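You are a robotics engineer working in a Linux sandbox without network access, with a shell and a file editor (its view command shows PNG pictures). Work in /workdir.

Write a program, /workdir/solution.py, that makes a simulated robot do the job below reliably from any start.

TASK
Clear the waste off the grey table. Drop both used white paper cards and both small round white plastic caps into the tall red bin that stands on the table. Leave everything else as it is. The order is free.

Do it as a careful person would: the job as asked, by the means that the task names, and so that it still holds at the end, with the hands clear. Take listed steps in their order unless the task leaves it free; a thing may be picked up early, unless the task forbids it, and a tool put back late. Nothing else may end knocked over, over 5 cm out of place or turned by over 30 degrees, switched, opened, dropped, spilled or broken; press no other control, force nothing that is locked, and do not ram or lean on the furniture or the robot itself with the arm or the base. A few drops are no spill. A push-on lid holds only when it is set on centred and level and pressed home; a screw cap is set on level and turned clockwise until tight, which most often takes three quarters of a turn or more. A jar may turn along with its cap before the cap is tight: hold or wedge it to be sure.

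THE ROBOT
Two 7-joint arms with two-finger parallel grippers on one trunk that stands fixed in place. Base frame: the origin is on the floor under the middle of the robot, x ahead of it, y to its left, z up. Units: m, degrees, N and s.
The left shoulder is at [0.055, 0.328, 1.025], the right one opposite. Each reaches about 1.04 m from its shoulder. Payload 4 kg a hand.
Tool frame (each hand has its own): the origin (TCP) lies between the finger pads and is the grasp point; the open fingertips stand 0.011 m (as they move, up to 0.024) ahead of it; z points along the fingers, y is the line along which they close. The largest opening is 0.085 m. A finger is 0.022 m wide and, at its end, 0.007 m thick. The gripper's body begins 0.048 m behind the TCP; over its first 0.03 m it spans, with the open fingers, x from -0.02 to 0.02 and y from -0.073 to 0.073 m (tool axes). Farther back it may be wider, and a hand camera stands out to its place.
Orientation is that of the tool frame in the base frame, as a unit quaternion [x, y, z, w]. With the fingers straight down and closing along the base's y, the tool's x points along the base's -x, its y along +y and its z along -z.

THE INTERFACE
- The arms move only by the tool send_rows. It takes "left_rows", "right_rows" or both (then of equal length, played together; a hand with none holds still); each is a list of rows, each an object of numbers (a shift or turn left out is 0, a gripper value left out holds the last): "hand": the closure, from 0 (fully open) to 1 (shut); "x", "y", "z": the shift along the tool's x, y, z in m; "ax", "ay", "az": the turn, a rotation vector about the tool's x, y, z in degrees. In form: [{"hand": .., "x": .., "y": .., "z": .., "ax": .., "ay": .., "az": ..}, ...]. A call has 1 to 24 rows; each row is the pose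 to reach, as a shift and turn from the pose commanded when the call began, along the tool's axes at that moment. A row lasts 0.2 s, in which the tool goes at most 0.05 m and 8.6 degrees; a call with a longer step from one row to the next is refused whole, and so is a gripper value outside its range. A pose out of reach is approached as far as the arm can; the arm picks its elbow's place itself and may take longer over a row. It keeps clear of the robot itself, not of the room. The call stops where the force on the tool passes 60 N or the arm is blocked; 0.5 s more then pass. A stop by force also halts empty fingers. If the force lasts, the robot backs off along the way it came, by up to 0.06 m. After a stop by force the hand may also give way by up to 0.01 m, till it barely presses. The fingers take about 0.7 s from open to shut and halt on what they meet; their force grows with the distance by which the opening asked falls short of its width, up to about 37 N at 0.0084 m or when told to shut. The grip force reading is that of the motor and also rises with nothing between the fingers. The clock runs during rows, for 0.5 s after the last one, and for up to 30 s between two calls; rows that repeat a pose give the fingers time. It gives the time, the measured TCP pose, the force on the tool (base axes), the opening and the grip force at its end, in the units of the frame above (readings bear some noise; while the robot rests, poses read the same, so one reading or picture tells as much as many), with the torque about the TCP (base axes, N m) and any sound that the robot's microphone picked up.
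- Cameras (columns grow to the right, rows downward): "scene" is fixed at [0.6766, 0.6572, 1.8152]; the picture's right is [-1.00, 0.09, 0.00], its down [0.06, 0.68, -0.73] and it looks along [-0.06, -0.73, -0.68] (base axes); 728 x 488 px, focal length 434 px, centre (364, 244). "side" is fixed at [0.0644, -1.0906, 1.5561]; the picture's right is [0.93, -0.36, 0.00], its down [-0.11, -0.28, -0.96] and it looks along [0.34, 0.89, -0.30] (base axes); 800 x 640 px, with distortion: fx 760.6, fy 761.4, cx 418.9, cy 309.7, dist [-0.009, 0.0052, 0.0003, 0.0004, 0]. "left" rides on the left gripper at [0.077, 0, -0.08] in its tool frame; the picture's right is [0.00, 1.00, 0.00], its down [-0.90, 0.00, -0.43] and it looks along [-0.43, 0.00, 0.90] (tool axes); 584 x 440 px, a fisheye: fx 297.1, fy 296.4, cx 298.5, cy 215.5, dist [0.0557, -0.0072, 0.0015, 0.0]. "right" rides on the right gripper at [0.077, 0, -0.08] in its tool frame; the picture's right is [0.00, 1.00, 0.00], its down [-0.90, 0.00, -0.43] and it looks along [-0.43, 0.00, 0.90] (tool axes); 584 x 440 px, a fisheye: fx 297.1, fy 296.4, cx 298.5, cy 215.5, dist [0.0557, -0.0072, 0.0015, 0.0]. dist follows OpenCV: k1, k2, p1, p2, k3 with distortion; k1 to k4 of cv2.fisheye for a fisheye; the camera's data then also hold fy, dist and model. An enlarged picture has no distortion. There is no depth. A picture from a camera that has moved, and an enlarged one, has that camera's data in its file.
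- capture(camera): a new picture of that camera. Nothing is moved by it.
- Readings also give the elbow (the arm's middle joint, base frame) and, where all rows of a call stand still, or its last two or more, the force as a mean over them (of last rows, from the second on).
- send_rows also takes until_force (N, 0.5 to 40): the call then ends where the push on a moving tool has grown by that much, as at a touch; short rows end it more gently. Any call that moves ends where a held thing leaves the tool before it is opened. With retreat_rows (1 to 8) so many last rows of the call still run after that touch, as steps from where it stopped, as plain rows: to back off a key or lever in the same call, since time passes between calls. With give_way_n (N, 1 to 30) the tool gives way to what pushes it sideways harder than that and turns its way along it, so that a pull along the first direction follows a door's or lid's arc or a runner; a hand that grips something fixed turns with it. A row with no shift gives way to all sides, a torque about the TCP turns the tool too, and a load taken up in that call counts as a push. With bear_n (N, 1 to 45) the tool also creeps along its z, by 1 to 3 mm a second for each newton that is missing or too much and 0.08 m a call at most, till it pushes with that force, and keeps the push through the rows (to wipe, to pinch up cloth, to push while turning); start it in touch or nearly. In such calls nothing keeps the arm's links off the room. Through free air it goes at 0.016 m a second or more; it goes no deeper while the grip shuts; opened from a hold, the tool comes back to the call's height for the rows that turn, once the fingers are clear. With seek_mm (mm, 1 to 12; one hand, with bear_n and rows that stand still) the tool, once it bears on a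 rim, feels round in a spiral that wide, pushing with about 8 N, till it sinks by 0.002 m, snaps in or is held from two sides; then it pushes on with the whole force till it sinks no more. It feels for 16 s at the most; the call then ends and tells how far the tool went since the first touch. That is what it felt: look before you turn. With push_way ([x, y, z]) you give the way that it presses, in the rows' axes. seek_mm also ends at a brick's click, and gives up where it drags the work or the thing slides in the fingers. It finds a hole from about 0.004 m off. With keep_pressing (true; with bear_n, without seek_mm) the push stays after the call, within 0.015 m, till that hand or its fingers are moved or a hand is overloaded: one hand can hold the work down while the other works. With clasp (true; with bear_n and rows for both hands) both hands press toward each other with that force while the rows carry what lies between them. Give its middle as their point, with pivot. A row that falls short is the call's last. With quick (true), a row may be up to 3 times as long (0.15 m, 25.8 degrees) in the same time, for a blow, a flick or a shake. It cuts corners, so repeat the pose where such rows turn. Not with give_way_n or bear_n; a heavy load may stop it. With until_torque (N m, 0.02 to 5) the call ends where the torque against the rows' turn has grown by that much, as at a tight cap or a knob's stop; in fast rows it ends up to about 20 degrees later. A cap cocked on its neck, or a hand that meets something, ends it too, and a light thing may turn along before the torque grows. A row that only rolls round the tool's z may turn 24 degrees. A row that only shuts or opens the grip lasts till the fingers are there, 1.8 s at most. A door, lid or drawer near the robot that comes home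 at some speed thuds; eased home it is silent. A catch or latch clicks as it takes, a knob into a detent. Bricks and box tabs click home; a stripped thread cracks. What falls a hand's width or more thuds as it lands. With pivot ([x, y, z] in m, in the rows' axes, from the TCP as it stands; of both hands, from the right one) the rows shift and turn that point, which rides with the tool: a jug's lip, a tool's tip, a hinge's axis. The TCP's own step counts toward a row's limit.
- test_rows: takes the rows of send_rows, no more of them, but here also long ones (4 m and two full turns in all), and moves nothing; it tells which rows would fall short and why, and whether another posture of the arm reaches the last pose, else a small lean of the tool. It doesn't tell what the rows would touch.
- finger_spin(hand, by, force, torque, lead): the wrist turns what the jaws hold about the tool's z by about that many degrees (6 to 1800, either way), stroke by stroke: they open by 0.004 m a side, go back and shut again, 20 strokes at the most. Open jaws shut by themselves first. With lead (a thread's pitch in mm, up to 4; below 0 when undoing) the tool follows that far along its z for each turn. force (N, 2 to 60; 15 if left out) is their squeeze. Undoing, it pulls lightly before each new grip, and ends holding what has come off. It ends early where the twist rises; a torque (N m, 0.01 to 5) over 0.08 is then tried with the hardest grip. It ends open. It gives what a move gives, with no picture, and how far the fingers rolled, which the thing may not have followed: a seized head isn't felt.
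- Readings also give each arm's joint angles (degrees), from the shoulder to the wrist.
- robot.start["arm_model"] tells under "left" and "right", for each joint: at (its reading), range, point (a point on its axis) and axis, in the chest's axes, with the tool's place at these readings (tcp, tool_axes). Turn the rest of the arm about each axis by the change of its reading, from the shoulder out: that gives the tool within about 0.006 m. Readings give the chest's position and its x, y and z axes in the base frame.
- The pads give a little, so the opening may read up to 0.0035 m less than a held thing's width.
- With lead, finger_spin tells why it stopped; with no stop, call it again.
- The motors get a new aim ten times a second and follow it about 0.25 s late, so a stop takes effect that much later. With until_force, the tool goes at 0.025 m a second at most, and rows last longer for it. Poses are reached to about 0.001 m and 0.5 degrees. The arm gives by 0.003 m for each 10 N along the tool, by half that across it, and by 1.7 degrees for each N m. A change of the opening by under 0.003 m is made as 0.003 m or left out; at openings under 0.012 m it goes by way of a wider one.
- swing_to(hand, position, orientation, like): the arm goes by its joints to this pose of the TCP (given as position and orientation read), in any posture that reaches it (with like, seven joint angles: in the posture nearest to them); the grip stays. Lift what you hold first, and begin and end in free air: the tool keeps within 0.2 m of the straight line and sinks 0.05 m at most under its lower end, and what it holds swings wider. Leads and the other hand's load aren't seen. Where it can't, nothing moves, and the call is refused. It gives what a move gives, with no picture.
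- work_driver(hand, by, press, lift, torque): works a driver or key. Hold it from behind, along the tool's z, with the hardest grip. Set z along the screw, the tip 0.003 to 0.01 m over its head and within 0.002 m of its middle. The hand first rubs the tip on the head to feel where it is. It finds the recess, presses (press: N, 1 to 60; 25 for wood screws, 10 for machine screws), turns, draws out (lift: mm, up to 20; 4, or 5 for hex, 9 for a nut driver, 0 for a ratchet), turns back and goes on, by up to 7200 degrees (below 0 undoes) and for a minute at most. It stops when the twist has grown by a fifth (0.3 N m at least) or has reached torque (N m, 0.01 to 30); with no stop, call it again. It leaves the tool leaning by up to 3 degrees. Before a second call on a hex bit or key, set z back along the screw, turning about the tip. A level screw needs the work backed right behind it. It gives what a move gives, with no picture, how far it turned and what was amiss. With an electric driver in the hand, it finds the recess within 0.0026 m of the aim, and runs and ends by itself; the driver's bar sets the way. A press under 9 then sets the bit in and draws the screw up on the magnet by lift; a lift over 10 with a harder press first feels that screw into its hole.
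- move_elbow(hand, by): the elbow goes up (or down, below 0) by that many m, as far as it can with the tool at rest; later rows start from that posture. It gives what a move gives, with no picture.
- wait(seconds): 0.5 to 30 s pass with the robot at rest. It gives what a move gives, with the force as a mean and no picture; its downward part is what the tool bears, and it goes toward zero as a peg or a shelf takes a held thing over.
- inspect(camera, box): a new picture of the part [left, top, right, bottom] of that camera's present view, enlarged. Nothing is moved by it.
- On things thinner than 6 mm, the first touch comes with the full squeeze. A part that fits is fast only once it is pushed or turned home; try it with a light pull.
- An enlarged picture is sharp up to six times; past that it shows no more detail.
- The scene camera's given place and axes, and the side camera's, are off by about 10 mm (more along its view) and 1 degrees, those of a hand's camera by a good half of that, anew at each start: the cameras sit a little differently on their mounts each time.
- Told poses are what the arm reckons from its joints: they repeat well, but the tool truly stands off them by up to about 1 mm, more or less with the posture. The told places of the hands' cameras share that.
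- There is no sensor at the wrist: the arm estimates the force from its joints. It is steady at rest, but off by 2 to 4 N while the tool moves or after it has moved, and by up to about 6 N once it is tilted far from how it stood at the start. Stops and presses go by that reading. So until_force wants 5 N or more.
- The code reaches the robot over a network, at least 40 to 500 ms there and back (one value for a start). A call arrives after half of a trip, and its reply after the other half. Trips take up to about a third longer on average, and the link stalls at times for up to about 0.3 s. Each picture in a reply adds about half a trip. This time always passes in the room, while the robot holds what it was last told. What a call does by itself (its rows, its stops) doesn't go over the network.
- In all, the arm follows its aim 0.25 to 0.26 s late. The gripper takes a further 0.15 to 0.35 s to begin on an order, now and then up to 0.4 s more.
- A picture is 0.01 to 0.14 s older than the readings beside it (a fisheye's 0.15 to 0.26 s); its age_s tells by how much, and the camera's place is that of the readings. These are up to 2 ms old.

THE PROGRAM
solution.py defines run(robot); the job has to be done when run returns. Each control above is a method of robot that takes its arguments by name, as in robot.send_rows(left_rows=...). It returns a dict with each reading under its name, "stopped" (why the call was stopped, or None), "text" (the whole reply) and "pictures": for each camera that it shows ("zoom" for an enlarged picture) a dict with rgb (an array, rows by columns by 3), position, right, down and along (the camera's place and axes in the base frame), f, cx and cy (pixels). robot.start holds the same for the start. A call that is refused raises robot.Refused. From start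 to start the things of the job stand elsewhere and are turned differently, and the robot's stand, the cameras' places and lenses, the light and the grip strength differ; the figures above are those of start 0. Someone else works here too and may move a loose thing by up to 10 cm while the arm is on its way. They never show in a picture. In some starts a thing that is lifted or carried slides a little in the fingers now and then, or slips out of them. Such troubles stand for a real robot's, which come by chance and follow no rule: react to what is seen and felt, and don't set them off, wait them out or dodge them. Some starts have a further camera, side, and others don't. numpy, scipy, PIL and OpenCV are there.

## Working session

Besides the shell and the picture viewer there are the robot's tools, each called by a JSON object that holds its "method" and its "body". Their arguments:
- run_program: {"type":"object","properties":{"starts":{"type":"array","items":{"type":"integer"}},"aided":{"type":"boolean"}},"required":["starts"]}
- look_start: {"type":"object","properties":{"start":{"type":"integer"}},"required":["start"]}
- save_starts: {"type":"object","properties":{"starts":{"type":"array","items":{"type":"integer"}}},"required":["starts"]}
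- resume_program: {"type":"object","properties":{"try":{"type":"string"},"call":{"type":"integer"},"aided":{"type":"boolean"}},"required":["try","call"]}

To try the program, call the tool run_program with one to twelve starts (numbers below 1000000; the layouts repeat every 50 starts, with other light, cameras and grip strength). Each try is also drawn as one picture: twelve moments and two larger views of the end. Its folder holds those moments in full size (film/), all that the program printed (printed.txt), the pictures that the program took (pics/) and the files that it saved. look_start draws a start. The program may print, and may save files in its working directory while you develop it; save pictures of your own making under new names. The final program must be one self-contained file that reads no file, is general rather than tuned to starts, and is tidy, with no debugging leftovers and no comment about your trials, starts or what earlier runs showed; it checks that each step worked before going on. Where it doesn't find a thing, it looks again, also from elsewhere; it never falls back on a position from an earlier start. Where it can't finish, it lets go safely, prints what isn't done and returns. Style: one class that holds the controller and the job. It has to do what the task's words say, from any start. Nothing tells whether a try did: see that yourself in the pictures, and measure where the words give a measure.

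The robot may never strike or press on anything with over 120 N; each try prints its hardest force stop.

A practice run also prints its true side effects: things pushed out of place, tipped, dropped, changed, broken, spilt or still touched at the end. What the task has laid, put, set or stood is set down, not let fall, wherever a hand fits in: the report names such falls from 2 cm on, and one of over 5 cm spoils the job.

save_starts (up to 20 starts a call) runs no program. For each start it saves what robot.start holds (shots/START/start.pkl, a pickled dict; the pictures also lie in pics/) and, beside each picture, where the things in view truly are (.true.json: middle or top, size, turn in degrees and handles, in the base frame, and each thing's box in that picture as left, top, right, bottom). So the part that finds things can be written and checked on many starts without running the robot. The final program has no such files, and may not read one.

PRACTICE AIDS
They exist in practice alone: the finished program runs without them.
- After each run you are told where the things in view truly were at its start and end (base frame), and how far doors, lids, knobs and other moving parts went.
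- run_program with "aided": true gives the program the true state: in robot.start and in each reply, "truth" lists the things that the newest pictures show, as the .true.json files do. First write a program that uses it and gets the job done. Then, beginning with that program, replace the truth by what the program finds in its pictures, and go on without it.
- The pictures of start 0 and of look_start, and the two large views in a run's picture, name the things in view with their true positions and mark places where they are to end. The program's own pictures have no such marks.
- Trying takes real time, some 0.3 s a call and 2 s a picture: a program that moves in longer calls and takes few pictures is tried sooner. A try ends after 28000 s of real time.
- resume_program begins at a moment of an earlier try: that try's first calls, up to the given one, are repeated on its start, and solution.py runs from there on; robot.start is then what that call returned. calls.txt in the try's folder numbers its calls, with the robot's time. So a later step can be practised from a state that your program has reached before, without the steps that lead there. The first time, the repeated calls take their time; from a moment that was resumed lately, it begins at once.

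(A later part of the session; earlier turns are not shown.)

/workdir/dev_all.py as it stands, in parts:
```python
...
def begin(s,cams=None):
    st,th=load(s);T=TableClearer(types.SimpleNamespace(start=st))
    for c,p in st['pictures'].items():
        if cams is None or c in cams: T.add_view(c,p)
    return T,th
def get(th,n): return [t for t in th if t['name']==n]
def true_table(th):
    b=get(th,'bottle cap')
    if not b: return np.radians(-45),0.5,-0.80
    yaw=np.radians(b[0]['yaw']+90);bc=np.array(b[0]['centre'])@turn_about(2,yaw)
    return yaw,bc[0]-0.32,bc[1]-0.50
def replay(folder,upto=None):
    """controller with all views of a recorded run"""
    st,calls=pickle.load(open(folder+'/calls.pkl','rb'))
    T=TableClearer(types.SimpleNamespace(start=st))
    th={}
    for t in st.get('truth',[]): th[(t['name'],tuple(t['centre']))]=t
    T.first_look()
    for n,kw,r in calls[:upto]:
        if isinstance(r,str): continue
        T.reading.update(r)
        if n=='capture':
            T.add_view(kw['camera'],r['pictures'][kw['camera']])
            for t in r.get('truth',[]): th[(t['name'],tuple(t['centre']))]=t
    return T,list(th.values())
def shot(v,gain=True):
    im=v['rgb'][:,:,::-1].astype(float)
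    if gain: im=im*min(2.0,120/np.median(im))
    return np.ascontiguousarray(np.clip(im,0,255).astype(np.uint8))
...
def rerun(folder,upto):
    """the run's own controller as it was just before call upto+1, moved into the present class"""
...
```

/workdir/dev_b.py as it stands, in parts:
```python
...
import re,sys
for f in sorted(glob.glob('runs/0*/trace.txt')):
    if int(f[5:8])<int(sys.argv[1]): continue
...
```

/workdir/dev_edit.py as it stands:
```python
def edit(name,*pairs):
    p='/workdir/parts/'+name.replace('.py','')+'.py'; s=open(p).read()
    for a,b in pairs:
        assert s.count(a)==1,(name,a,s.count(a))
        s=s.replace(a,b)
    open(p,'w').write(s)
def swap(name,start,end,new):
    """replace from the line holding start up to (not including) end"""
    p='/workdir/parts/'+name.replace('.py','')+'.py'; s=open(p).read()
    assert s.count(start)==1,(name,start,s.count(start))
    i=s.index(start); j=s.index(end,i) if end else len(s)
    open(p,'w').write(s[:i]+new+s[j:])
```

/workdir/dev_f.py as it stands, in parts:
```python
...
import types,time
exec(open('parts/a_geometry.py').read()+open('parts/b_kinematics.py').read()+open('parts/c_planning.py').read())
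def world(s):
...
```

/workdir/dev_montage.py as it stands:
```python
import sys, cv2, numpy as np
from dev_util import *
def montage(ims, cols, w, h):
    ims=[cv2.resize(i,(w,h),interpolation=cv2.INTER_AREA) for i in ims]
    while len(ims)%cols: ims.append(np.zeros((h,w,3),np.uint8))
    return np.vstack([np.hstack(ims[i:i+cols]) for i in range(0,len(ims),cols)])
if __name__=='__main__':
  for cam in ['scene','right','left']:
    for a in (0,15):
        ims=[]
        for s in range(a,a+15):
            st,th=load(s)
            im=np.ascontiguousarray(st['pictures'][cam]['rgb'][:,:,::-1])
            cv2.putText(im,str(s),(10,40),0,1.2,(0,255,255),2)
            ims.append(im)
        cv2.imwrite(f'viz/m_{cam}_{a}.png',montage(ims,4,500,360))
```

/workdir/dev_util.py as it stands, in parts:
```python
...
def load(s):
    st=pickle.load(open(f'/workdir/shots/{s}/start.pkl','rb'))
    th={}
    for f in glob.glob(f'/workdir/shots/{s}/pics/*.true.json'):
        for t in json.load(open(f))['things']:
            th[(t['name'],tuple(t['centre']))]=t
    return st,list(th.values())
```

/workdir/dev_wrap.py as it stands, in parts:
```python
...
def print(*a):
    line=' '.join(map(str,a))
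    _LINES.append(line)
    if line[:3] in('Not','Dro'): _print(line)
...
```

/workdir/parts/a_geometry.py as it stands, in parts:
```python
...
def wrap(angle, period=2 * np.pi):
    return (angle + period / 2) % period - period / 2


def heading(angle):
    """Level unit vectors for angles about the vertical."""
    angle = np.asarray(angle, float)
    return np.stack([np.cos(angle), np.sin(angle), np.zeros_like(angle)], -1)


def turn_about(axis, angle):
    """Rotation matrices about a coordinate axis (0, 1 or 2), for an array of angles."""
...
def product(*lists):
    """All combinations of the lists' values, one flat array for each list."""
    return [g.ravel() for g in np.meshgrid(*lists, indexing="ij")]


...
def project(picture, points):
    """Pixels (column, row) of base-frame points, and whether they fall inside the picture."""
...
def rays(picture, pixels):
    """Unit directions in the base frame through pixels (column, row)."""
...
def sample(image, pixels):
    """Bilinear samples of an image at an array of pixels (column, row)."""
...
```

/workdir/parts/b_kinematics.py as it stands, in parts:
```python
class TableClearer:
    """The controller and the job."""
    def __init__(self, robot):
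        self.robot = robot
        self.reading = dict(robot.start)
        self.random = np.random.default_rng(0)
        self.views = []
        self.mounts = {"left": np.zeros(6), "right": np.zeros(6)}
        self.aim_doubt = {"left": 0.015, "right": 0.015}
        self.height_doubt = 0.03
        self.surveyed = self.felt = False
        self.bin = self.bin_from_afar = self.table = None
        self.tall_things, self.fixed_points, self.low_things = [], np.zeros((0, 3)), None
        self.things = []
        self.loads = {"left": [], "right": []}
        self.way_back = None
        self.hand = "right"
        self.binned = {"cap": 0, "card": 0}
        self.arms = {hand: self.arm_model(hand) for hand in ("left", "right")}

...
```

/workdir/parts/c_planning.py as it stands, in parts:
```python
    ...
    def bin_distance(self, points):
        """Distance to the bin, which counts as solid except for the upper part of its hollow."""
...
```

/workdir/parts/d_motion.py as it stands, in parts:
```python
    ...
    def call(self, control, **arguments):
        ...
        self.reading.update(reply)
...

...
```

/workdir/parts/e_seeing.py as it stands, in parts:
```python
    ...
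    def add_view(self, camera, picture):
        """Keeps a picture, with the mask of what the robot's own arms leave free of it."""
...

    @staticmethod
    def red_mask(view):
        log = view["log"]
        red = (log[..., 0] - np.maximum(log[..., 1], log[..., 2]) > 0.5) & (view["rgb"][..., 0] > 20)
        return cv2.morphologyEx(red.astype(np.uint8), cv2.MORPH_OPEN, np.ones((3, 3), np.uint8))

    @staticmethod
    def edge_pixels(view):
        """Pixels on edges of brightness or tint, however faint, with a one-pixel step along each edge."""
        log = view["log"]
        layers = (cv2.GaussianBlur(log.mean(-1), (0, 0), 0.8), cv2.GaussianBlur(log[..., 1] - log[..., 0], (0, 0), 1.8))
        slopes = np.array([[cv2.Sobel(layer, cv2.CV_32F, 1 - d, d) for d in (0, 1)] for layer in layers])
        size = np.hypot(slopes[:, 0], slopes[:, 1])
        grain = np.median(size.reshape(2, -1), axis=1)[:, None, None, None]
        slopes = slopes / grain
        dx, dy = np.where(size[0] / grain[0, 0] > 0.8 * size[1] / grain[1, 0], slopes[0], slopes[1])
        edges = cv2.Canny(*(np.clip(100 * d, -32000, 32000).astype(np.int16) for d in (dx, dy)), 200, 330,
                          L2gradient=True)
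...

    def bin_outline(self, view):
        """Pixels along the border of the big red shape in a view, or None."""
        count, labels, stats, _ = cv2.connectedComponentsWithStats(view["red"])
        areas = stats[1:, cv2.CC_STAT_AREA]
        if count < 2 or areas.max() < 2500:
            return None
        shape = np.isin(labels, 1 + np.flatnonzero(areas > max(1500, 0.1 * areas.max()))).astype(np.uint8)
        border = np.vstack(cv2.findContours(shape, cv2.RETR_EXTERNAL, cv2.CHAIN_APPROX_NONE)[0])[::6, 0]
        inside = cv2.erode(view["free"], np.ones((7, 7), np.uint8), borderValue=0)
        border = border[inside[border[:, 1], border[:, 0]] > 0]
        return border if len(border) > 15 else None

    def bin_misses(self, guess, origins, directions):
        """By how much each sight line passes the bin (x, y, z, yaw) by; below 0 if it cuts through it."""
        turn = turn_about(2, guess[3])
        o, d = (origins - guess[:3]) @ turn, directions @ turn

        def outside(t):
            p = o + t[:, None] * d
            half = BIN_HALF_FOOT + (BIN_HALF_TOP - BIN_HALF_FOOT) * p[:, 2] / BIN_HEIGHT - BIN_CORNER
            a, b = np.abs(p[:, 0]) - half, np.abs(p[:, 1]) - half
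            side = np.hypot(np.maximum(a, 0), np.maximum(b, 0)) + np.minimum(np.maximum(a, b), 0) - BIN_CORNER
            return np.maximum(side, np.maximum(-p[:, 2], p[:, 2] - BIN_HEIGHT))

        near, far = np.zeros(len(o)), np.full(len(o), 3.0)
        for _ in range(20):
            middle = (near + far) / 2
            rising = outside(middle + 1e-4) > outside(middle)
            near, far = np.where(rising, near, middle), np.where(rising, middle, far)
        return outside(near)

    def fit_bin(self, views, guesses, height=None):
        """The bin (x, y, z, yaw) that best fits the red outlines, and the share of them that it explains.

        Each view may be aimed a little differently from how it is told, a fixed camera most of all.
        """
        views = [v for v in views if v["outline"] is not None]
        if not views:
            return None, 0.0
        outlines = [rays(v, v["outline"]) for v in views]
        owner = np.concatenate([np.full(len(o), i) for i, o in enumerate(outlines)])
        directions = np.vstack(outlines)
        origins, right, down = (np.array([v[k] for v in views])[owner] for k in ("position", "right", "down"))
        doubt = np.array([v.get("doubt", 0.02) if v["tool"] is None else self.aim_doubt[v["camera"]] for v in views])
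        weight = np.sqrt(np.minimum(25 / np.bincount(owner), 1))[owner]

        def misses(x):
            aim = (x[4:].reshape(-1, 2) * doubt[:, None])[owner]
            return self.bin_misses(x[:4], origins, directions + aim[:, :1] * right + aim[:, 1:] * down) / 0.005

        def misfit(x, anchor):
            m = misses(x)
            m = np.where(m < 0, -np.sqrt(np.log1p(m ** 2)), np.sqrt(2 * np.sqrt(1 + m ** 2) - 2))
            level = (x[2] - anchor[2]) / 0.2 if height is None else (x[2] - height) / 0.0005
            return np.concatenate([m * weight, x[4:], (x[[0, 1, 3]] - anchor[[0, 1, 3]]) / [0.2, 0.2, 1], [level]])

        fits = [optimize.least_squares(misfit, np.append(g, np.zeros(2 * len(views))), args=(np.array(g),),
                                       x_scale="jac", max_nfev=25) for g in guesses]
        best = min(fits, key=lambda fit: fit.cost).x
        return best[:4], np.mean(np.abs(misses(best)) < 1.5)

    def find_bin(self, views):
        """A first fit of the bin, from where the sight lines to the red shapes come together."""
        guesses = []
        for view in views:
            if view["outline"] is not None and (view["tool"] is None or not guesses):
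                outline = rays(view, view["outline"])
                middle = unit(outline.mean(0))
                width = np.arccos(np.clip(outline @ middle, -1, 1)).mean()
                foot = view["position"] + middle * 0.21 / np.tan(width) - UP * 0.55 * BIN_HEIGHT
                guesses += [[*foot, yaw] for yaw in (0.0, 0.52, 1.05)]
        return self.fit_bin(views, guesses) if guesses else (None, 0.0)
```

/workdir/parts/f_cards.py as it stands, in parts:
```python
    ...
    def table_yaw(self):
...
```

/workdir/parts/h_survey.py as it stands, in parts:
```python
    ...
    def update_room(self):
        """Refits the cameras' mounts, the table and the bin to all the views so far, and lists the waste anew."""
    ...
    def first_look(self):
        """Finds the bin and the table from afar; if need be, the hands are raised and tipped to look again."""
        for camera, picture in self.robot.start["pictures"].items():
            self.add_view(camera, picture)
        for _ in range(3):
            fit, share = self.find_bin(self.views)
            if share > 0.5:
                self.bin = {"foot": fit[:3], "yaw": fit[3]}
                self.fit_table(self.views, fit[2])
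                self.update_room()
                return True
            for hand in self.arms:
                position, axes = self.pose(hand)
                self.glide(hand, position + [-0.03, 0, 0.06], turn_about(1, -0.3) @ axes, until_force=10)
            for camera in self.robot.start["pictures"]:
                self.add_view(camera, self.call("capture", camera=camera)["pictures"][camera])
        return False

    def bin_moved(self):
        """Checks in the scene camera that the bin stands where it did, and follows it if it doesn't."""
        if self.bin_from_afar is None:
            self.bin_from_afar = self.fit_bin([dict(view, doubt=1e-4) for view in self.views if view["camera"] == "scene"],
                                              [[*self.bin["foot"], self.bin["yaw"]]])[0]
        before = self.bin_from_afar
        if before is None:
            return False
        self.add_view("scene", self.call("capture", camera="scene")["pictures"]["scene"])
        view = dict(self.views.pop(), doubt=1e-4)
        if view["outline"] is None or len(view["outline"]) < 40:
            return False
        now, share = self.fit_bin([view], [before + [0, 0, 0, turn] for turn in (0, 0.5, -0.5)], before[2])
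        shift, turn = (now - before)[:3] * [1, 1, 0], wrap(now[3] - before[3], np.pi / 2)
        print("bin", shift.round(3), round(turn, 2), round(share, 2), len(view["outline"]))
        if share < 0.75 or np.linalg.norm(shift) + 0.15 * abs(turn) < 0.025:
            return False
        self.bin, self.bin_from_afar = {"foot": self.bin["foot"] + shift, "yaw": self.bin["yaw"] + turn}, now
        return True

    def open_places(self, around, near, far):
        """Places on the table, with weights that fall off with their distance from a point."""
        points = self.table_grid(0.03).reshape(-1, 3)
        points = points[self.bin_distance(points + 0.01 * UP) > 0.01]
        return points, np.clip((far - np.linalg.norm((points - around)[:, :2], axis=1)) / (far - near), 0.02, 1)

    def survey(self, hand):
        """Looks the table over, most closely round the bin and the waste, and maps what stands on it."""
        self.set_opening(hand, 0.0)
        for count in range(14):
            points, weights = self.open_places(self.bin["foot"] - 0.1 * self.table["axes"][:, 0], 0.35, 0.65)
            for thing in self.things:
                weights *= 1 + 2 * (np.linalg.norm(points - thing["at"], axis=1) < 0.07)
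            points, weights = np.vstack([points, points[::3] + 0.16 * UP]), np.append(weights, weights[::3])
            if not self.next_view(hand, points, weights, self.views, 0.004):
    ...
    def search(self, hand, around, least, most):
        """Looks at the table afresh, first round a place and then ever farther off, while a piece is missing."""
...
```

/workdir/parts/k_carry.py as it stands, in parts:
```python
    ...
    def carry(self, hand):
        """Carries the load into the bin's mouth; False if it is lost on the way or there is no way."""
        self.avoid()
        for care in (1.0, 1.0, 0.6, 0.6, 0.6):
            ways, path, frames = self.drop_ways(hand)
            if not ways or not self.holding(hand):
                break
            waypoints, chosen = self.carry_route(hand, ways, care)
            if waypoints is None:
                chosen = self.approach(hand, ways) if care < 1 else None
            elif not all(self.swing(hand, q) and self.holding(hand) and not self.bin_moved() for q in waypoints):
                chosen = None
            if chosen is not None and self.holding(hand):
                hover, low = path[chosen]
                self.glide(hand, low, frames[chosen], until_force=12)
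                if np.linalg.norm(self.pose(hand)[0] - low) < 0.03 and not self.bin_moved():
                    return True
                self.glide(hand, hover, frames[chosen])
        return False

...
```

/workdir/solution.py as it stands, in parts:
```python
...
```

View /workdir/viz/a.png

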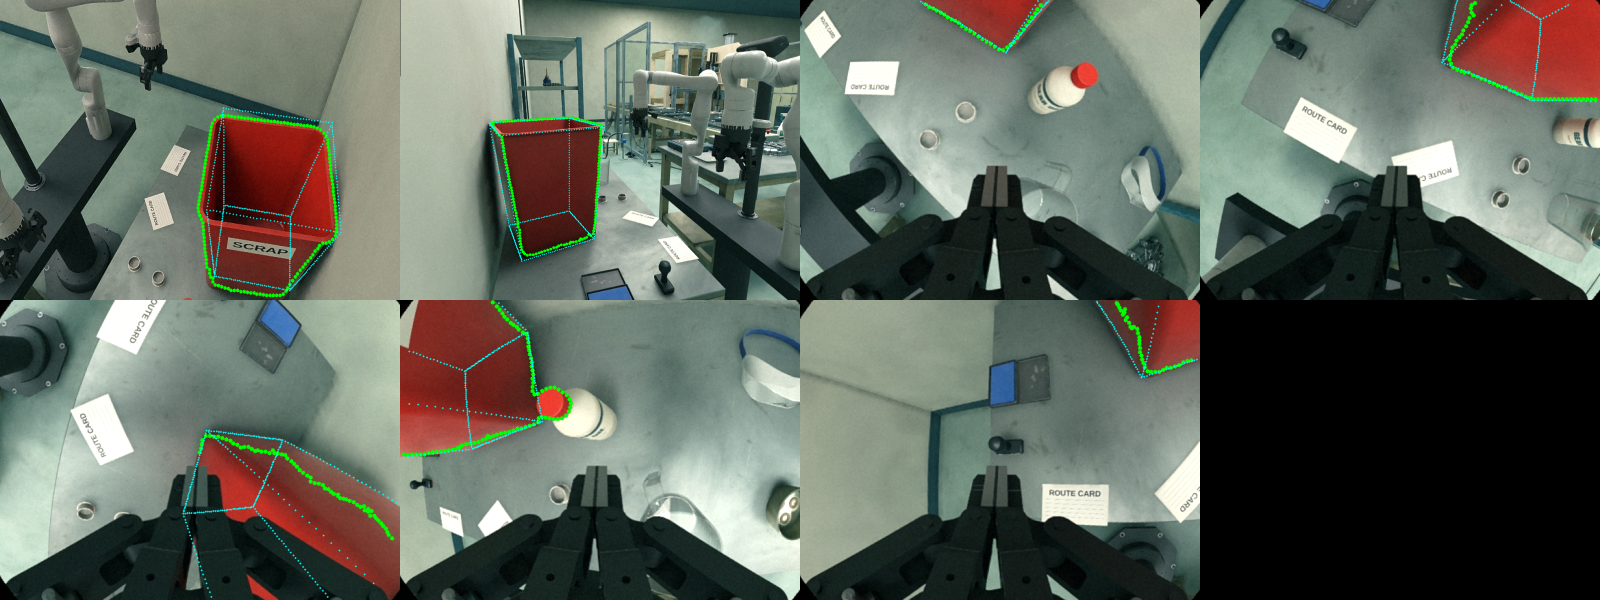

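```bash
cd /workdir && ls runs | tr '\n' ' '; df -h . | tail -1; cat > dev_cache.py <<'E'
# caches the controller as it was right after feel_table, for each traced run
from dev_all import *
import io,contextlib,re,os,sys
for f in sys.argv[1:]:
    if os.path.exists(f+'/S.pkl') or not os.path.exists(f+'/calls.pkl'): continue
    txt=''.join(open(f+'/'+n).read() for n in ('trace.txt','printed.txt') if os.path.exists(f+'/'+n))
    m=re.search(r'feel_table call=(\d+)',txt)
    if not m: continue
    try:
        with contextlib.redirect_stdout(io.StringIO()): T=rerun(f,int(m[1]))
    except Exception as e: print(f,repr(e)[:80]); continue
    pickle.dump(T.__dict__,open(f+'/S.pkl','wb'))
E
(python dev_cache.py runs/008* runs/009* &  python dev_cache.py runs/010* runs/011*; wait); ls runs/*/S.pkl | wc -l
```

```text
003_start2 004_start3 005_start3 006_start1 006_start12 006_start19 006_start21 007_start3 008_start3 008_start5 008_start7 009_start0 009_start1 009_start2 009_start4 009_start6 009_start7 010_start1 010_start10 010_start8 010_start9 011_start1 011_start11 011_start12 011_start14 012_start11 013_start11 014_start11 /dev/vda        252G  3.4G   78G   5% /
17
```

```bash
cd /workdir && cat >> dev_all.py <<'E'
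def surveyed(folder):
    d=pickle.load(open(folder+'/S.pkl','rb')); T=TableClearer(d['robot']); T.__dict__.update(d); return T
E
cat > dev_t.py <<'E'
from dev_all import *
import sys
def outline(view,thr,lim,k):
    log=view['log']; redness=log[...,0]-np.maximum(log[...,1],log[...,2])
    red=cv2.morphologyEx(((redness>thr)&(view['rgb'][...,0]>20)).astype(np.uint8),cv2.MORPH_OPEN,np.ones((3,3),np.uint8))
    count, labels, stats, _ = cv2.connectedComponentsWithStats(red)
    areas = stats[1:, cv2.CC_STAT_AREA]
    if count < 2 or areas.max() < 2500: return None
    shape = np.isin(labels, 1 + np.flatnonzero(areas > max(1500, 0.1 * areas.max()))).astype(np.uint8)
    border = np.vstack(cv2.findContours(shape, cv2.RETR_EXTERNAL, cv2.CHAIN_APPROX_NONE)[0])[::6, 0]
    inside = cv2.erode(view["free"], np.ones((7, 7), np.uint8), borderValue=0)>0
    inside&=cv2.erode(cv2.blur(redness,(3,3)),np.ones((k,k),np.uint8))<lim
    border = border[inside[border[:, 1], border[:, 0]]]
    return border if len(border) > 15 else None
seen=set()
for f in sorted(glob.glob('runs/*/S.pkl'))[::-1]:
    s=int(f.split('start')[1].split('/')[0])
    if s in seen: continue
    seen.add(s); T=surveyed(f[:-6]); b=get(load(s)[1],'scrap bin')[0]; out=[]
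    for a in ((0.5,9,9),(0.5,0.2,9),(0.4,0.15,9),(0.3,0.12,7)):
        for v in T.views: v['outline']=outline(v,*a)
        x,sh=T.fit_bin(T.views,[[*T.bin['foot'],T.bin['yaw']]],T.bin['foot'][2])
        out.append('%4.0f %4.0f %5.1f %.2f'%(*(1000*(x[:2]-b['centre'][:2])),wrap(np.degrees(x[3])-b['yaw'],90),sh))
    print('%2d'%s,' | '.join(out))
E
time python dev_t.py
```

```text
14    0   -3   0.6 0.76 |   -1   -3   0.9 0.85 |   -2   -2   0.5 0.87 |    1   -2   0.6 0.86
12   -1   -3   0.6 0.90 |   -1   -3   0.4 0.89 |   -1   -2   0.5 0.90 |   -2   -2   0.5 0.86
11    1    1   1.4 0.90 |    1    1   0.8 0.94 |   -5   -3   1.8 0.84 |   -5   -2   1.4 0.85
 1   -1   -3   0.7 0.88 |   -2   -3   0.9 0.91 |   -2   -3   0.8 0.92 |   -2   -4   0.5 0.92
 9    0   -4   0.6 0.76 |   -2    0   0.4 0.89 |   -2    0   0.8 0.94 |   -2    2   0.5 0.95
 8   -3   -6   1.1 0.78 |   -7  -14   2.6 0.86 |   -3   -6   1.3 0.92 |   -4   -3   0.8 0.90
10    3  -29  -2.6 0.72 |    6  -28   2.0 0.84 |    3  -23   2.0 0.80 |   -2   -9   1.1 0.81
 7    3    3   0.1 0.84 |    0    0  -0.4 0.88 |   -1   -1   0.0 0.89 |   -2   -2  -0.0 0.90
 6    2   -2  -0.7 0.86 |   -1    1  -0.0 0.98 |   -1    0  -0.5 0.95 |   -3    0  -0.6 0.95
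 4   -2   -1  -2.0 0.81 |   -3   -1  -0.7 0.91 |   -3    0  -0.9 0.91 |   -3    0  -1.0 0.90
 2    8   -9  -2.9 0.75 |    8  -29 -11.9 0.63 |   -1   -7  -2.1 0.86 |   -4   -3  -0.5 0.90
 0   -0   -2   0.8 0.87 |   -1   -2   0.5 0.90 |   -3   -3   0.9 0.91 |   -4   -3   0.6 0.89
 5    4   -3   0.1 0.91 |    4   -3  -0.8 0.93 |   -2    0  -0.6 0.95 |   -3    1  -0.3 0.94
 3   -1   -3  -0.5 0.76 |   -2   -2  -0.7 0.88 |   -1   -2  -0.5 0.87 |   -3   -2  -0.6 0.86
real	0m17.545s
user	0m30.044s
sys	0m0.796s
```

```bash
cd /workdir && cat > dev_t.py <<'E'
from dev_all import *
import sys,inspect
def outline(view,thr,lim,k):
    log=view['log']; redness=cv2.blur(log[...,0]-np.maximum(log[...,1],log[...,2]),(3,3))
    redness-=np.median(redness[(view['free']>view['red'])])
    count, labels = cv2.connectedComponents(((redness>thr)|(view['red']>0)).astype(np.uint8))
    areas = np.bincount(labels[view['red']>0],minlength=1)
    if areas.max() < 2500: return None
    shape = np.isin(labels, np.flatnonzero(areas > max(1500, 0.1 * areas.max()))).astype(np.uint8)
    border = np.vstack(cv2.findContours(shape, cv2.RETR_EXTERNAL, cv2.CHAIN_APPROX_NONE)[0])[::6, 0]
    inside = cv2.erode(view["free"], np.ones((7, 7), np.uint8), borderValue=0)>0
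    inside&=cv2.erode(redness,np.ones((k,k),np.uint8))<lim
    border = border[inside[border[:, 1], border[:, 0]]]
    return border if len(border) > 15 else None
src=open('parts/e_seeing.py').read(); src=src[src.index('    def fit_bin'):src.index('    def find_bin')]
def variant(a,b):
    assert a in src; ns=dict(globals()); exec('class X:\n'+src.replace(a,b),ns); return ns['X'].fit_bin
f0=TableClearer.fit_bin
f1=variant('np.sqrt(2 * np.sqrt(1 + m ** 2) - 2)','3*np.sqrt(np.log1p(m**2/9))')
f2=variant('np.sqrt(2 * np.sqrt(1 + m ** 2) - 2)','1.5*np.sqrt(np.log1p(m**2/2.25))')
seen=set()
for f in sorted(glob.glob('runs/*/S.pkl'))[::-1]:
    s=int(f.split('start')[1].split('/')[0])
    if s in seen: continue
    seen.add(s); T=surveyed(f[:-6]); b=get(load(s)[1],'scrap bin')[0]; out=[]
    for a,fit in (((0.35,0.17,7),f0),((0.35,0.17,7),f2),((0.3,0.17,7),f2),((0.35,0.22,7),f2)):
        for v in T.views: v['outline']=outline(v,*a)
        x,sh=fit(T,T.views,[[*T.bin['foot'],T.bin['yaw']]],T.bin['foot'][2])
        out.append('%4.0f %4.0f %5.1f %.2f'%(*(1000*(x[:2]-b['centre'][:2])),wrap(np.degrees(x[3])-b['yaw'],90),sh))
    l=T.views[-1]['log']
    print('%2d'%s,' | '.join(out),'%.2f'%np.median(l[...,0]-l[...,1:].max(-1)))
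E
time python dev_t.py
```

```text
14   -0   -3   0.6 0.88 |   -4   -3   0.6 0.88 |   -5   -3   0.5 0.87 |   -4   -2   0.6 0.87 -0.19
12   -2   -3   0.5 0.89 |   -1   -2   0.4 0.89 |   -2   -2   0.5 0.87 |   -1   -2   0.5 0.90 0.03
11   -3    1   1.2 0.92 |   -3    1   1.2 0.92 |   -4    1   1.1 0.92 |   -3    1   1.2 0.92 -0.11
 1   -3   -5   0.5 0.92 |   -3   -4   0.5 0.92 |   -4   -5   0.5 0.92 |   -3   -4   0.5 0.92 -0.09
 9   -2    3   0.2 0.94 |   -2    2   0.1 0.94 |   -2    3   0.1 0.92 |   -2    1   0.1 0.94 -0.17
 8   -4   -2   0.8 0.91 |   -3    2  -0.0 0.94 |   -3    2  -0.2 0.94 |   -3    1  -0.1 0.94 -0.08
10   -2   -8   1.1 0.80 |   -3   -6   0.7 0.80 |   -3   -5   0.3 0.83 |   -3   -6   0.5 0.81 -0.11
 7   -3   -2   0.1 0.90 |   -3   -2  -0.1 0.91 |   -3   -2  -0.2 0.91 |   -3   -2  -0.2 0.91 -0.11
 6   -3    0  -0.8 0.95 |   -3    1  -0.4 0.94 |   -3    1  -0.3 0.95 |   -3    1  -0.4 0.95 -0.09
 4   -3    0  -1.0 0.92 |   -2    0  -1.1 0.92 |   -1   -0  -1.1 0.91 |   -2   -0  -1.2 0.91 -0.10
 2    2   -5  -0.5 0.87 |   -5   -1   0.1 0.93 |   -4   -2   0.0 0.92 |   -4   -2   0.1 0.92 -0.17
 0   -4   -3   0.6 0.91 |   -4   -2   0.6 0.91 |   -5   -3   0.6 0.89 |   -4   -2   0.6 0.91 -0.11
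 5   -4    1  -0.4 0.94 |   -3    1  -0.3 0.94 |   -4    2  -0.3 0.94 |   -3    1  -0.3 0.94 -0.13
 3   -4   -2  -0.5 0.85 |   -3   -2  -0.5 0.86 |   -4   -2  -0.5 0.85 |   -3   -2  -0.4 0.86 -0.13
real	0m20.086s
user	0m37.247s
sys	0m0.604s
```

```bash
cd /workdir && cat > dev_fl.py <<'E'
from dev_all import *
out=[]
for s in range(30):
    st,th=load(s); T=TableClearer(types.SimpleNamespace(start=st)); b=get(th,'scrap bin')[0]
    try: T.first_look()
    except AttributeError: out.append('%d:FAIL'%s); continue
    e=T.bin['foot']-[*b['centre'][:2],0.84]
    out.append('%d:%.0f/%.0f/%.0f/%.0f'%(s,1000*np.hypot(*e[:2]),1000*e[2],wrap(np.degrees(T.bin['yaw'])-b['yaw'],90),np.degrees(T.table_yaw()-true_table(th)[0])))
print(' '.join(out))
E
python dev_fl.py; cat > /tmp/e.py <<'E'
import sys; sys.path.insert(0,'/workdir')
from dev_edit import *
swap('e_seeing','    def bin_outline(','    def bin_misses(','''    @staticmethod
    def bin_outline(view):
        """Pixels along the border of the big red shape in a view, but for those where it only fades; or None."""
        redness = cv2.blur(view["log"][..., 0] - view["log"][..., 1:].max(-1), (3, 3))
        redness -= np.median(redness[view["red"] == 0])
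        labels = cv2.connectedComponents(view["red"] | (redness > 0.35))[1]
        areas = np.bincount(labels[view["red"] > 0], minlength=1)
        if areas.max() < 2500:
            return None
        shape = np.isin(labels, np.flatnonzero(areas > max(1500, 0.1 * areas.max()))).astype(np.uint8)
        border = np.vstack(cv2.findContours(shape, cv2.RETR_EXTERNAL, cv2.CHAIN_APPROX_NONE)[0])[::6, 0]
        kernel = np.ones((7, 7), np.uint8)
        sharp = cv2.erode(view["free"], kernel, borderValue=0) & (cv2.erode(redness, kernel) < 0.18)
        border = border[sharp[border[:, 1], border[:, 0]] > 0]
        return border if len(border) > 15 else None

''')
edit('e_seeing',('''            m = np.where(m < 0, -np.sqrt(np.log1p(m ** 2)), np.sqrt(2 * np.sqrt(1 + m ** 2) - 2))
''','''            soft = np.where(m < 0, -1.0, 8.0 if height is None else 1.5)
            m = soft * np.sqrt(np.log1p((m / soft) ** 2))
'''),('''v.get("doubt", 0.02) if''','''0.02 if'''))
swap('h_survey','    def bin_moved(','    def open_places(','''    def bin_moved(self):
        """Checks in the scene camera that the bin's outline is where it was, and follows the bin if it isn't."""
        self.add_view("scene", self.call("capture", camera="scene")["pictures"]["scene"])
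        before, now = self.bin_view, self.views.pop()
        if now["outline"] is None or before["outline"] is None:
            self.bin_view = before if now["outline"] is None else now
            return False
        lines = before["position"] + np.linspace(0.3, 2.5, 220)[:, None, None] * rays(before, before["outline"])
        marks = lines[self.bin_distance(lines).argmin(0), np.arange(lines.shape[1])] - self.bin["foot"]

        def match(x, y, turn):
            places = self.bin["foot"] + np.column_stack([x, y, 0 * x])[:, None] + marks @ turn_about(2, -turn)
            pixels, inside = project(now, places)
            seen = inside & (sample(now["free"], pixels) > 0)
            off = cKDTree(now["outline"]).query(pixels, distance_upper_bound=7)[0]
            return (seen * np.clip((6 - off) / 3, 0, 1)).sum(1) / np.maximum(seen.sum(1), 0.6 * len(marks))

        still = match(*np.zeros((3, 1)))[0]
        if still > 0.75:
            self.bin_view = max(before, now, key=lambda view: len(view["outline"]))
            return False
        x, y, turn = product(*[np.linspace(-0.12, 0.12, 33)] * 2, np.radians(np.arange(-42, 43, 6)))
        matches = match(x, y, turn) - 0.15 * np.abs(turn)
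        best = matches.argmax()
        if matches[best] < max(0.55, still + 0.2):
            return False
        self.bin = {"foot": self.bin["foot"] + [x[best], y[best], 0], "yaw": self.bin["yaw"] + turn[best]}
        for view in self.views:
            view["outline"] = None
        self.views.append(now)
        self.bin_view = now
        return True

''')
edit('h_survey',('''            self.add_view(camera, picture)
        for _ in range(3):
''','''            self.add_view(camera, picture)
        self.bin_view = next(view for view in self.views if view["camera"] == "scene")
        for _ in range(3):
'''),('''                break
            self.update_room()
''','''                break
            self.bin_moved()
            self.update_room()
'''))
edit('a_geometry',('self.bin_from_afar','self.bin_view'))
E
python /tmp/e.py; python dev_fl.py
```

```text
0:6/0/1/-0 1:11/8/0/-0 2:14/5/5/1 3:24/2/-1/1 4:9/6/-1/1 5:6/-11/-1/0 6:11/3/1/0 7:4/1/1/-0 8:7/-1/-1/0 9:10/-5/0/-1 10:15/-1/-4/-0 11:12/4/2/0 12:12/3/1/-1 13:10/9/-1/-0 14:9/-2/2/0 15:10/3/3/-0 16:7/-1/-1/0 17:32/3/-0/-0 18:26/6/1/-0 19:9/11/-0/0 20:4/11/0/0 21:34/-1/-0/0 22:1/-10/1/1 23:11/3/1/0 24:13/-0/-0/0 25:8/7/0/1 26:8/5/2/0 27:16/3/-0/-1 28:35/-5/-1/1 29:9/3/-2/-0
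0:12/1/-0/-1 1:19/8/1/-0 2:28/9/1/0 3:53/2/-4/1 4:4/6/-0/0 5:6/-11/-1/0 6:6/3/0/0 7:14/1/1/0 8:9/-1/-0/0 9:1/-5/-0/-1 10:28/2/-2/-1 11:12/4/0/0 12:9/3/0/-1 13:21/28/0/-0 14:20/-2/1/-0 15:21/2/-2/-0 16:19/1/-1/0 17:33/3/-2/-0 18:46/6/-4/-0 19:13/11/0/0 20:11/28/-0/0 21:37/-1/0/0 22:5/-9/-0/1 23:24/2/1/1 24:28/-0/1/0 25:12/7/0/1 26:13/5/1/0 27:21/3/0/0 28:57/-5/-0/1 29:12/8/-0/0Traceback (most recent call last):
  File "/tmp/e.py", line 69, in <module>
    edit('a_geometry',('self.bin_from_afar','self.bin_view'))
    ~~~~^^^^^^^^^^^^^^^^^^^^^^^^^^^^^^^^^^^^^^^^^^^^^^^^^^^^^
  File "/workdir/dev_edit.py", line 4, in edit
    assert s.count(a)==1,(name,a,s.count(a))
           ^^^^^^^^^^^^^
AssertionError: ('a_geometry', 'self.bin_from_afar', 0)
```

```bash
cd /workdir && python - <<'E'
from dev_edit import *
edit('a_geometry',('self.bin = self.bin_from_afar','self.bin = self.bin_view') if 0 else ('bin_from_afar','bin_view'))
edit('e_seeing',('''        border = np.vstack(cv2.findContours(shape, cv2.RETR_EXTERNAL, cv2.CHAIN_APPROX_NONE)[0])[::6, 0]
        kernel = np.ones((7, 7), np.uint8)
''','''        shape &= cv2.erode(shape, None) | view["red"]
        border = np.vstack(cv2.findContours(shape, cv2.RETR_EXTERNAL, cv2.CHAIN_APPROX_NONE)[0])[::6, 0]
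        kernel = np.ones((9, 9), np.uint8)
'''))
E
python dev_fl.py; cat > dev_b2.py <<'E'
from dev_all import *
seen=set(); out=[]
for f in sorted(glob.glob('runs/*/S.pkl'))[::-1]:
    s=int(f.split('start')[1].split('/')[0])
    if s in seen: continue
    seen.add(s); T=surveyed(f[:-6]); b=get(load(s)[1],'scrap bin')[0]
    for v in T.views: v['outline']=T.bin_outline(v)
    x,sh=T.fit_bin(T.views,[[*T.bin['foot'],T.bin['yaw']]],T.bin['foot'][2])
    out.append('%d: %.0f %.0f %.1f'%(s,*(1000*(x[:2]-b['centre'][:2])),wrap(np.degrees(x[3])-b['yaw'],90)))
print(' | '.join(out))
E
python dev_b2.py
```

```text
0:12/1/-0/-1 1:19/8/1/-0 2:28/9/1/0 3:53/2/-4/1 4:4/6/-0/0 5:6/-11/-1/0 6:6/3/0/0 7:14/1/1/0 8:9/-1/-0/0 9:1/-5/-0/-1 10:28/2/-2/-1 11:12/4/0/0 12:9/3/0/-1 13:21/28/0/-0 14:20/-2/1/-0 15:21/2/-2/-0 16:19/1/-1/0 17:33/3/-2/-0 18:46/6/-4/-0 19:13/11/0/0 20:11/28/-0/0 21:37/-1/0/0 22:5/-9/-0/1 23:24/2/1/1 24:28/-0/1/0 25:12/7/0/1 26:13/5/1/0 27:21/3/0/0 28:57/-5/-0/1 29:12/8/-0/0
14: 0 -3 0.6 | 12: -2 -1 0.4 | 11: -3 1 1.1 | 1: -2 -5 0.4 | 9: -3 3 0.1 | 8: -3 1 0.0 | 10: -3 -6 0.6 | 7: -2 -1 -0.1 | 6: -3 1 -0.4 | 4: -3 0 -1.0 | 2: -4 -2 0.0 | 0: -5 -3 0.6 | 5: -3 1 -0.3 | 3: -4 -2 -0.5Traceback (most recent call last):
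  File "<stdin>", line 2, in <module>
  File "/workdir/dev_edit.py", line 4, in edit
    assert s.count(a)==1,(name,a,s.count(a))
           ^^^^^^^^^^^^^
AssertionError: ('a_geometry', 'bin_from_afar', 0)
```

```bash
cd /workdir && grep -n "bin_from_afar\|bin_view" parts/*.py | cut -c1-120 | head -3; python - <<'E'
from dev_edit import *
edit('b_kinematics',('bin_from_afar','bin_view'))
edit('e_seeing',('''        border = np.vstack(cv2.findContours(shape, cv2.RETR_EXTERNAL, cv2.CHAIN_APPROX_NONE)[0])[::6, 0]
        kernel = np.ones((7, 7), np.uint8)
''','''        shape &= cv2.erode(shape, None) | view["red"]
        border = np.vstack(cv2.findContours(shape, cv2.RETR_EXTERNAL, cv2.CHAIN_APPROX_NONE)[0])[::6, 0]
        kernel = np.ones((9, 9), np.uint8)
'''))
E
python dev_fl.py; python dev_b2.py
```

```text
parts/b_kinematics.py:14:        self.bin = self.bin_from_afar = self.table = None
parts/h_survey.py:143:        self.bin_view = next(view for view in self.views if view["camera"] == "scene")
parts/h_survey.py:161:        before, now = self.bin_view, self.views.pop()
0:10/0/-0/-0 1:9/8/0/-0 2:12/5/1/1 3:40/2/-4/1 4:8/6/-0/0 5:6/-11/-1/0 6:10/4/1/0 7:6/1/1/-0 8:6/-1/-1/0 9:2/-5/0/-1 10:37/2/-2/-1 11:3/4/0/0 12:11/3/1/-1 13:12/28/-0/-0 14:11/-2/1/0 15:14/3/-1/-0 16:8/1/-0/0 17:56/3/-4/-0 18:18/6/0/-0 19:10/11/-0/0 20:4/14/-0/0 21:29/-1/-0/0 22:1/-9/1/1 23:13/3/0/0 24:14/-0/1/0 25:6/9/0/1 26:10/5/1/0 27:14/3/-0/-1 28:36/-5/-0/1 29:6/8/-0/0
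14: -2 -1 0.3 | 12: -1 -2 0.2 | 11: -0 1 1.1 | 1: -2 -3 0.6 | 9: -2 1 0.4 | 8: -1 0 0.2 | 10: -1 -6 0.5 | 7: -1 -1 -0.1 | 6: -2 1 -0.3 | 4: -2 -0 -1.0 | 2: -2 -0 0.2 | 0: -3 -2 0.6 | 5: -2 1 -0.2 | 3: -2 -2 -0.5
```

```bash
cd /workdir && python - <<'E'
from dev_edit import *
edit('e_seeing',('8.0 if height is None else 1.5','8.0 if len(views) < 4 else 1.5'))
E
python dev_fl.py; cat > dev_t.py <<'E'
from dev_all import *
ims=[]
for s in (3,10,17,28):
    st,th=load(s); T=TableClearer(types.SimpleNamespace(start=st)); T.first_look(); b=get(th,'scrap bin')[0]
    print(s,[(v['camera'],None if v['outline'] is None else len(v['outline'])) for v in T.views],T.bin['foot']-[*b['centre'][:2],0.84])
    v=T.bin_view; im=shot(v)
    for u in v['outline']: cv2.circle(im,tuple(map(int,u)),1,(0,255,0),-1)
    ims.append(cv2.getRectSubPix(im,(340,340),tuple(map(float,v['outline'].mean(0)))))
cv2.imwrite('viz/a.png',montage(ims,4,375,375))
E
python dev_t.py
```

```text
0:12/1/-0/-0 1:11/8/0/-0 2:20/5/1/1 3:52/2/-5/1 4:6/6/-0/0 5:8/-11/-1/0 6:10/4/2/0 7:8/1/2/-0 8:9/-1/-2/0 9:4/-5/1/-1 10:40/2/-0/-1 11:20/4/-1/0 12:20/3/-1/-1 13:12/28/-0/-0 14:12/-2/1/0 15:17/3/1/-0 16:8/1/-1/0 17:57/3/-1/-0 18:24/6/-0/0 19:10/11/-0/0 20:4/14/-0/0 21:78/-1/3/0 22:1/-9/1/1 23:14/3/1/0 24:20/-0/1/0 25:4/6/0/0 26:10/5/1/0 27:26/3/-1/-1 28:24/-5/-0/1 29:5/8/-0/0
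3 [('scene', 118), ('right', 16), ('left', None), ('side', 148)] [ 0.0167 -0.049   0.0018]
10 [('scene', 145), ('right', None), ('left', None), ('side', 147)] [ 0.0208 -0.034   0.0022]
17 [('scene', 139), ('right', None), ('left', None), ('side', 146)] [ 0.0453 -0.0349  0.0035]
28 [('scene', 107), ('right', None), ('left', None), ('side', 78)] [-0.0169  0.0172 -0.0055]
```

View /workdir/viz/a.png

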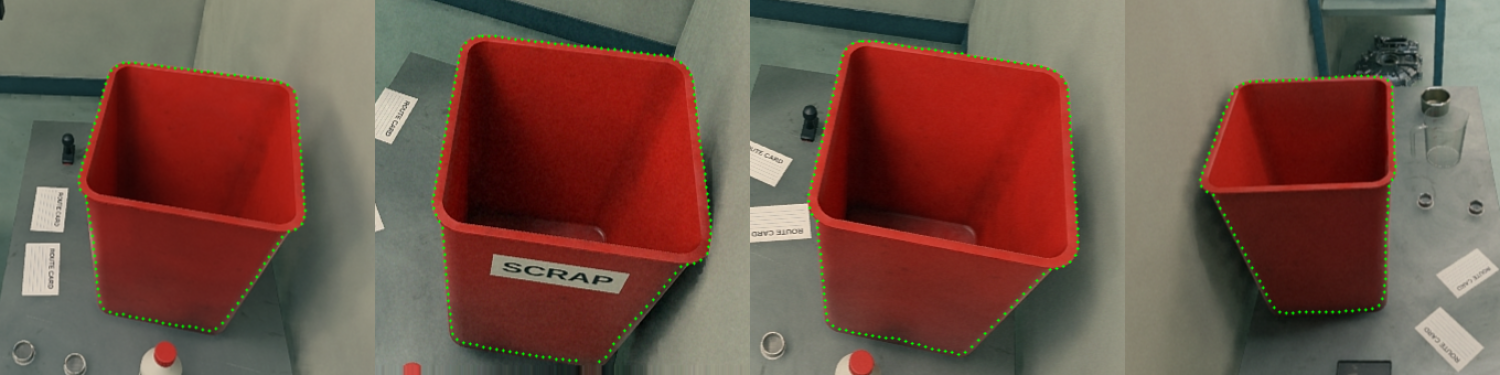

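```bash
cd /workdir && python - <<'E'
from dev_edit import *
edit('e_seeing',('8.0 if len(views) < 4 else 1.5','8.0 if height is None else 1.5'),('0.02 if v["tool"]','0.008 if v["tool"]'))
E
python dev_fl.py;python dev_b2.py;  python - <<'E'
from dev_edit import *
edit('e_seeing',('0.008 if v["tool"]','0.004 if v["tool"]'))
E
python dev_fl.py; python dev_b2.py
```

```text
0:4/0/-0/-0 1:6/8/1/-0 2:17/3/1/0 3:21/2/-1/1 4:7/6/-0/0 5:7/-11/-1/0 6:12/4/1/0 7:8/1/1/-0 8:6/-1/-1/0 9:5/-5/0/-1 10:27/2/-3/-1 11:9/4/1/0 12:14/3/-0/-1 13:11/15/-0/-0 14:16/-2/1/1 15:15/3/-1/-0 16:13/-1/-1/0 17:23/3/-1/-0 18:23/6/-0/-0 19:9/11/-0/0 20:7/10/0/0 21:25/-1/-0/0 22:9/-9/1/1 23:12/2/1/1 24:17/-0/1/0 25:10/7/0/0 26:6/5/1/0 27:12/3/-0/0 28:16/-5/1/0 29:6/8/0/1
14: -3 -1 0.3 | 12: -1 -2 0.3 | 11: -1 1 1.1 | 1: -1 -3 0.6 | 9: -2 1 0.4 | 8: -1 0 0.2 | 10: -2 -6 0.4 | 7: -0 -0 -0.1 | 6: -1 1 -0.4 | 4: -3 0 -0.9 | 2: -3 -1 0.1 | 0: -2 -3 0.4 | 5: -2 0 -0.2 | 3: -1 -1 -0.3
0:7/0/-1/-0 1:5/8/1/-0 2:18/3/2/0 3:20/2/-0/1 4:6/6/-0/1 5:4/-11/-0/0 6:12/4/1/0 7:1/1/1/-0 8:9/-1/-1/0 9:11/-5/0/-1 10:26/-1/-3/-0 11:18/4/2/0 12:17/3/-0/-1 13:18/-87/-1/0 14:10/-2/1/0 15:16/3/-1/-0 16:16/-1/-1/0 17:16/3/-1/-0 18:21/6/-0/-0 19:9/11/0/0 20:6/8/0/0 21:15/-1/0/0 22:19/-9/1/1 23:10/3/2/0 24:14/-0/1/0 25:8/7/0/0 26:3/5/1/0 27:5/2/-0/0 28:14/-5/1/1 29:14/8/1/0
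14: -3 -1 0.4 | 12: -1 -2 0.4 | 11: -0 3 1.2 | 1: -2 -2 0.7 | 9: -2 1 0.5 | 8: -1 -0 0.2 | 10: -3 -6 0.3 | 7: -1 0 -0.0 | 6: -2 2 -0.3 | 4: -3 -0 -1.0 | 2: -4 -1 -0.1 | 0: -1 -3 0.0 | 5: -2 0 -0.2 | 3: 1 0 -0.2
```

```bash
cd /workdir && python - <<'E'
from dev_edit import *
edit('e_seeing',('0.004 if v["tool"]','0.009 if v["tool"]'))
E
python dev_fl.py; cat > dev_bm.py <<'E'
from dev_all import *
import copy
rng=np.random.default_rng(1)
for f in sorted(glob.glob('runs/01[01]*/S.pkl')):
    T=surveyed(f[:-6]); st,calls=pickle.load(open(f[:-6]+'/calls.pkl','rb'))
    v0=[v for v in T.views if v['camera']=='scene'][0]; v0['outline']=T.bin_outline(v0); T.bin_view=v0
    fp=0;n=0;res=[]
    for name,kw,r in calls:
        if isinstance(r,str): continue
        T.reading.update(r)
        if name=='capture' and kw['camera']=='scene':
            n+=1
            if n%7==3:   # a moved bin: the earlier camera and the bin model are moved the other way
                U=copy.copy(T); U.views=[]; d=heading(rng.uniform(0,7))*rng.uniform(0.03,0.1); a=rng.choice([0,0.3,-0.2])
                R=turn_about(2,-a); c=T.bin['foot']; b=T.bin_view
                U.bin={'foot':c-d,'yaw':T.bin['yaw']-a}
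                U.bin_view=dict(b,position=c-d+R@(b['position']-c),**{k:R@b[k] for k in('right','down','along')})
                U.robot=types.SimpleNamespace(capture=lambda camera:r); t=time.time(); m=U.bin_moved()
                res.append('%s%.0f>%.0f/%.0f'%('' if m else 'MISS',1000*np.linalg.norm(d),1000*np.linalg.norm(U.bin['foot']-c),np.degrees(U.bin['yaw']-T.bin['yaw'])))
            T.robot=types.SimpleNamespace(capture=lambda camera:r); fp+=T.bin_moved()
    print(f[5:16],n,'false',fp,res,'%.1f'%(time.time()-t))
E
python dev_bm.py
```

```text
0:5/0/-0/-0 1:8/8/1/-0 2:11/3/1/0 3:22/2/-1/1 4:7/6/-0/0 5:6/-11/-1/0 6:10/3/1/0 7:4/1/1/-0 8:5/-1/-1/0 9:3/-5/0/-1 10:23/2/-3/-0 11:8/4/1/0 12:9/3/-0/-1 13:36/-88/0/0 14:12/-2/1/0 15:18/2/-0/-0 16:11/-1/-1/0 17:24/3/-1/-0 18:24/6/-0/-0 19:9/11/-0/0 20:5/13/-0/0 21:26/-1/-0/0 22:10/-9/1/1 23:12/2/1/0 24:16/-0/1/0 25:8/6/0/0 26:7/5/1/0 27:14/3/-1/-1 28:16/-5/1/0 29:6/8/0/0
010_start1/ 27 false 0 ['97>5/0', '52>5/0', '88>4/0', '32>3/1'] 0.7
010_start10 32 false 0 ['68>3/-1', '51>2/0', '39>2/1', '48>3/1', '50>4/1'] 0.6
010_start8/ 31 false 0 ['97>2/1', '68>4/-1', '98>3/0', '38>5/1', '73>5/1'] 0.4
010_start9/ 28 false 0 ['33>4/-1', '34>5/1', '90>4/0', '89>4/1'] 0.6
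011_start1/ 29 false 0 ['66>3/-1', '87>0/-1', '85>3/-1', '43>5/0'] 0.7
011_start11 40 false 0 ['90>4/-1', '63>3/-1', '30>3/-1', '88>2/1', '45>4/-1', '97>5/1'] 0.5
011_start12 28 false 0 ['64>3/1', '71>3/-1', '77>2/1', '92>2/-1'] 0.6
011_start14 28 false 0 ['47>4/-1', '88>5/-1', '88>3/1', '52>4/0'] 0.7
```

```bash
cd /workdir && cat > dev_t.py <<'E'
from dev_all import *
T,th=begin(13); b=get(th,'scrap bin')[0]; print(b['centre'],b['yaw'])
print([(v['camera'],None if v['outline'] is None else len(v['outline'])) for v in T.views])
print(T.find_bin(T.views)); print(T.fit_bin(T.views,[[*b['centre'][:2],0.84,np.radians(b['yaw'])]]))
T=TableClearer(T.robot); T.first_look(); print(T.bin,T.height_doubt,[(v['camera'],[(s['kind'],round(s['merit'],2)) for s in v.get('seen',[])]) for v in T.views])
ims=[]
for v in T.views:
    im=shot(v)
    for u in ([] if v['outline'] is None else v['outline']): cv2.circle(im,tuple(map(int,u)),2,(0,255,0),-1)
    ims.append(im)
cv2.imwrite('viz/a.png',montage(ims,2,600,440))
E
python dev_t.py
```

```text
[0.651, -0.611, 1.05] -141.0
[('scene', 112), ('right', 53), ('left', None), ('side', 104)]
(array([ 0.6378, -0.6117,  0.8573,  0.6805]), np.float64(0.8996282527881041))
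(array([ 0.6461, -0.6131,  0.8425, -2.4638]), np.float64(0.8996282527881041))
{'foot': array([ 0.6453, -0.6462,  0.7525]), 'yaw': np.float64(0.6818622985604174)} 0.019322103589263034 [('scene', []), ('right', [('card', np.float64(0.44)), ('card', np.float64(0.45)), ('cap', np.float64(0.97))]), ('left', [('card', np.float64(0.8))]), ('side', [])]
```

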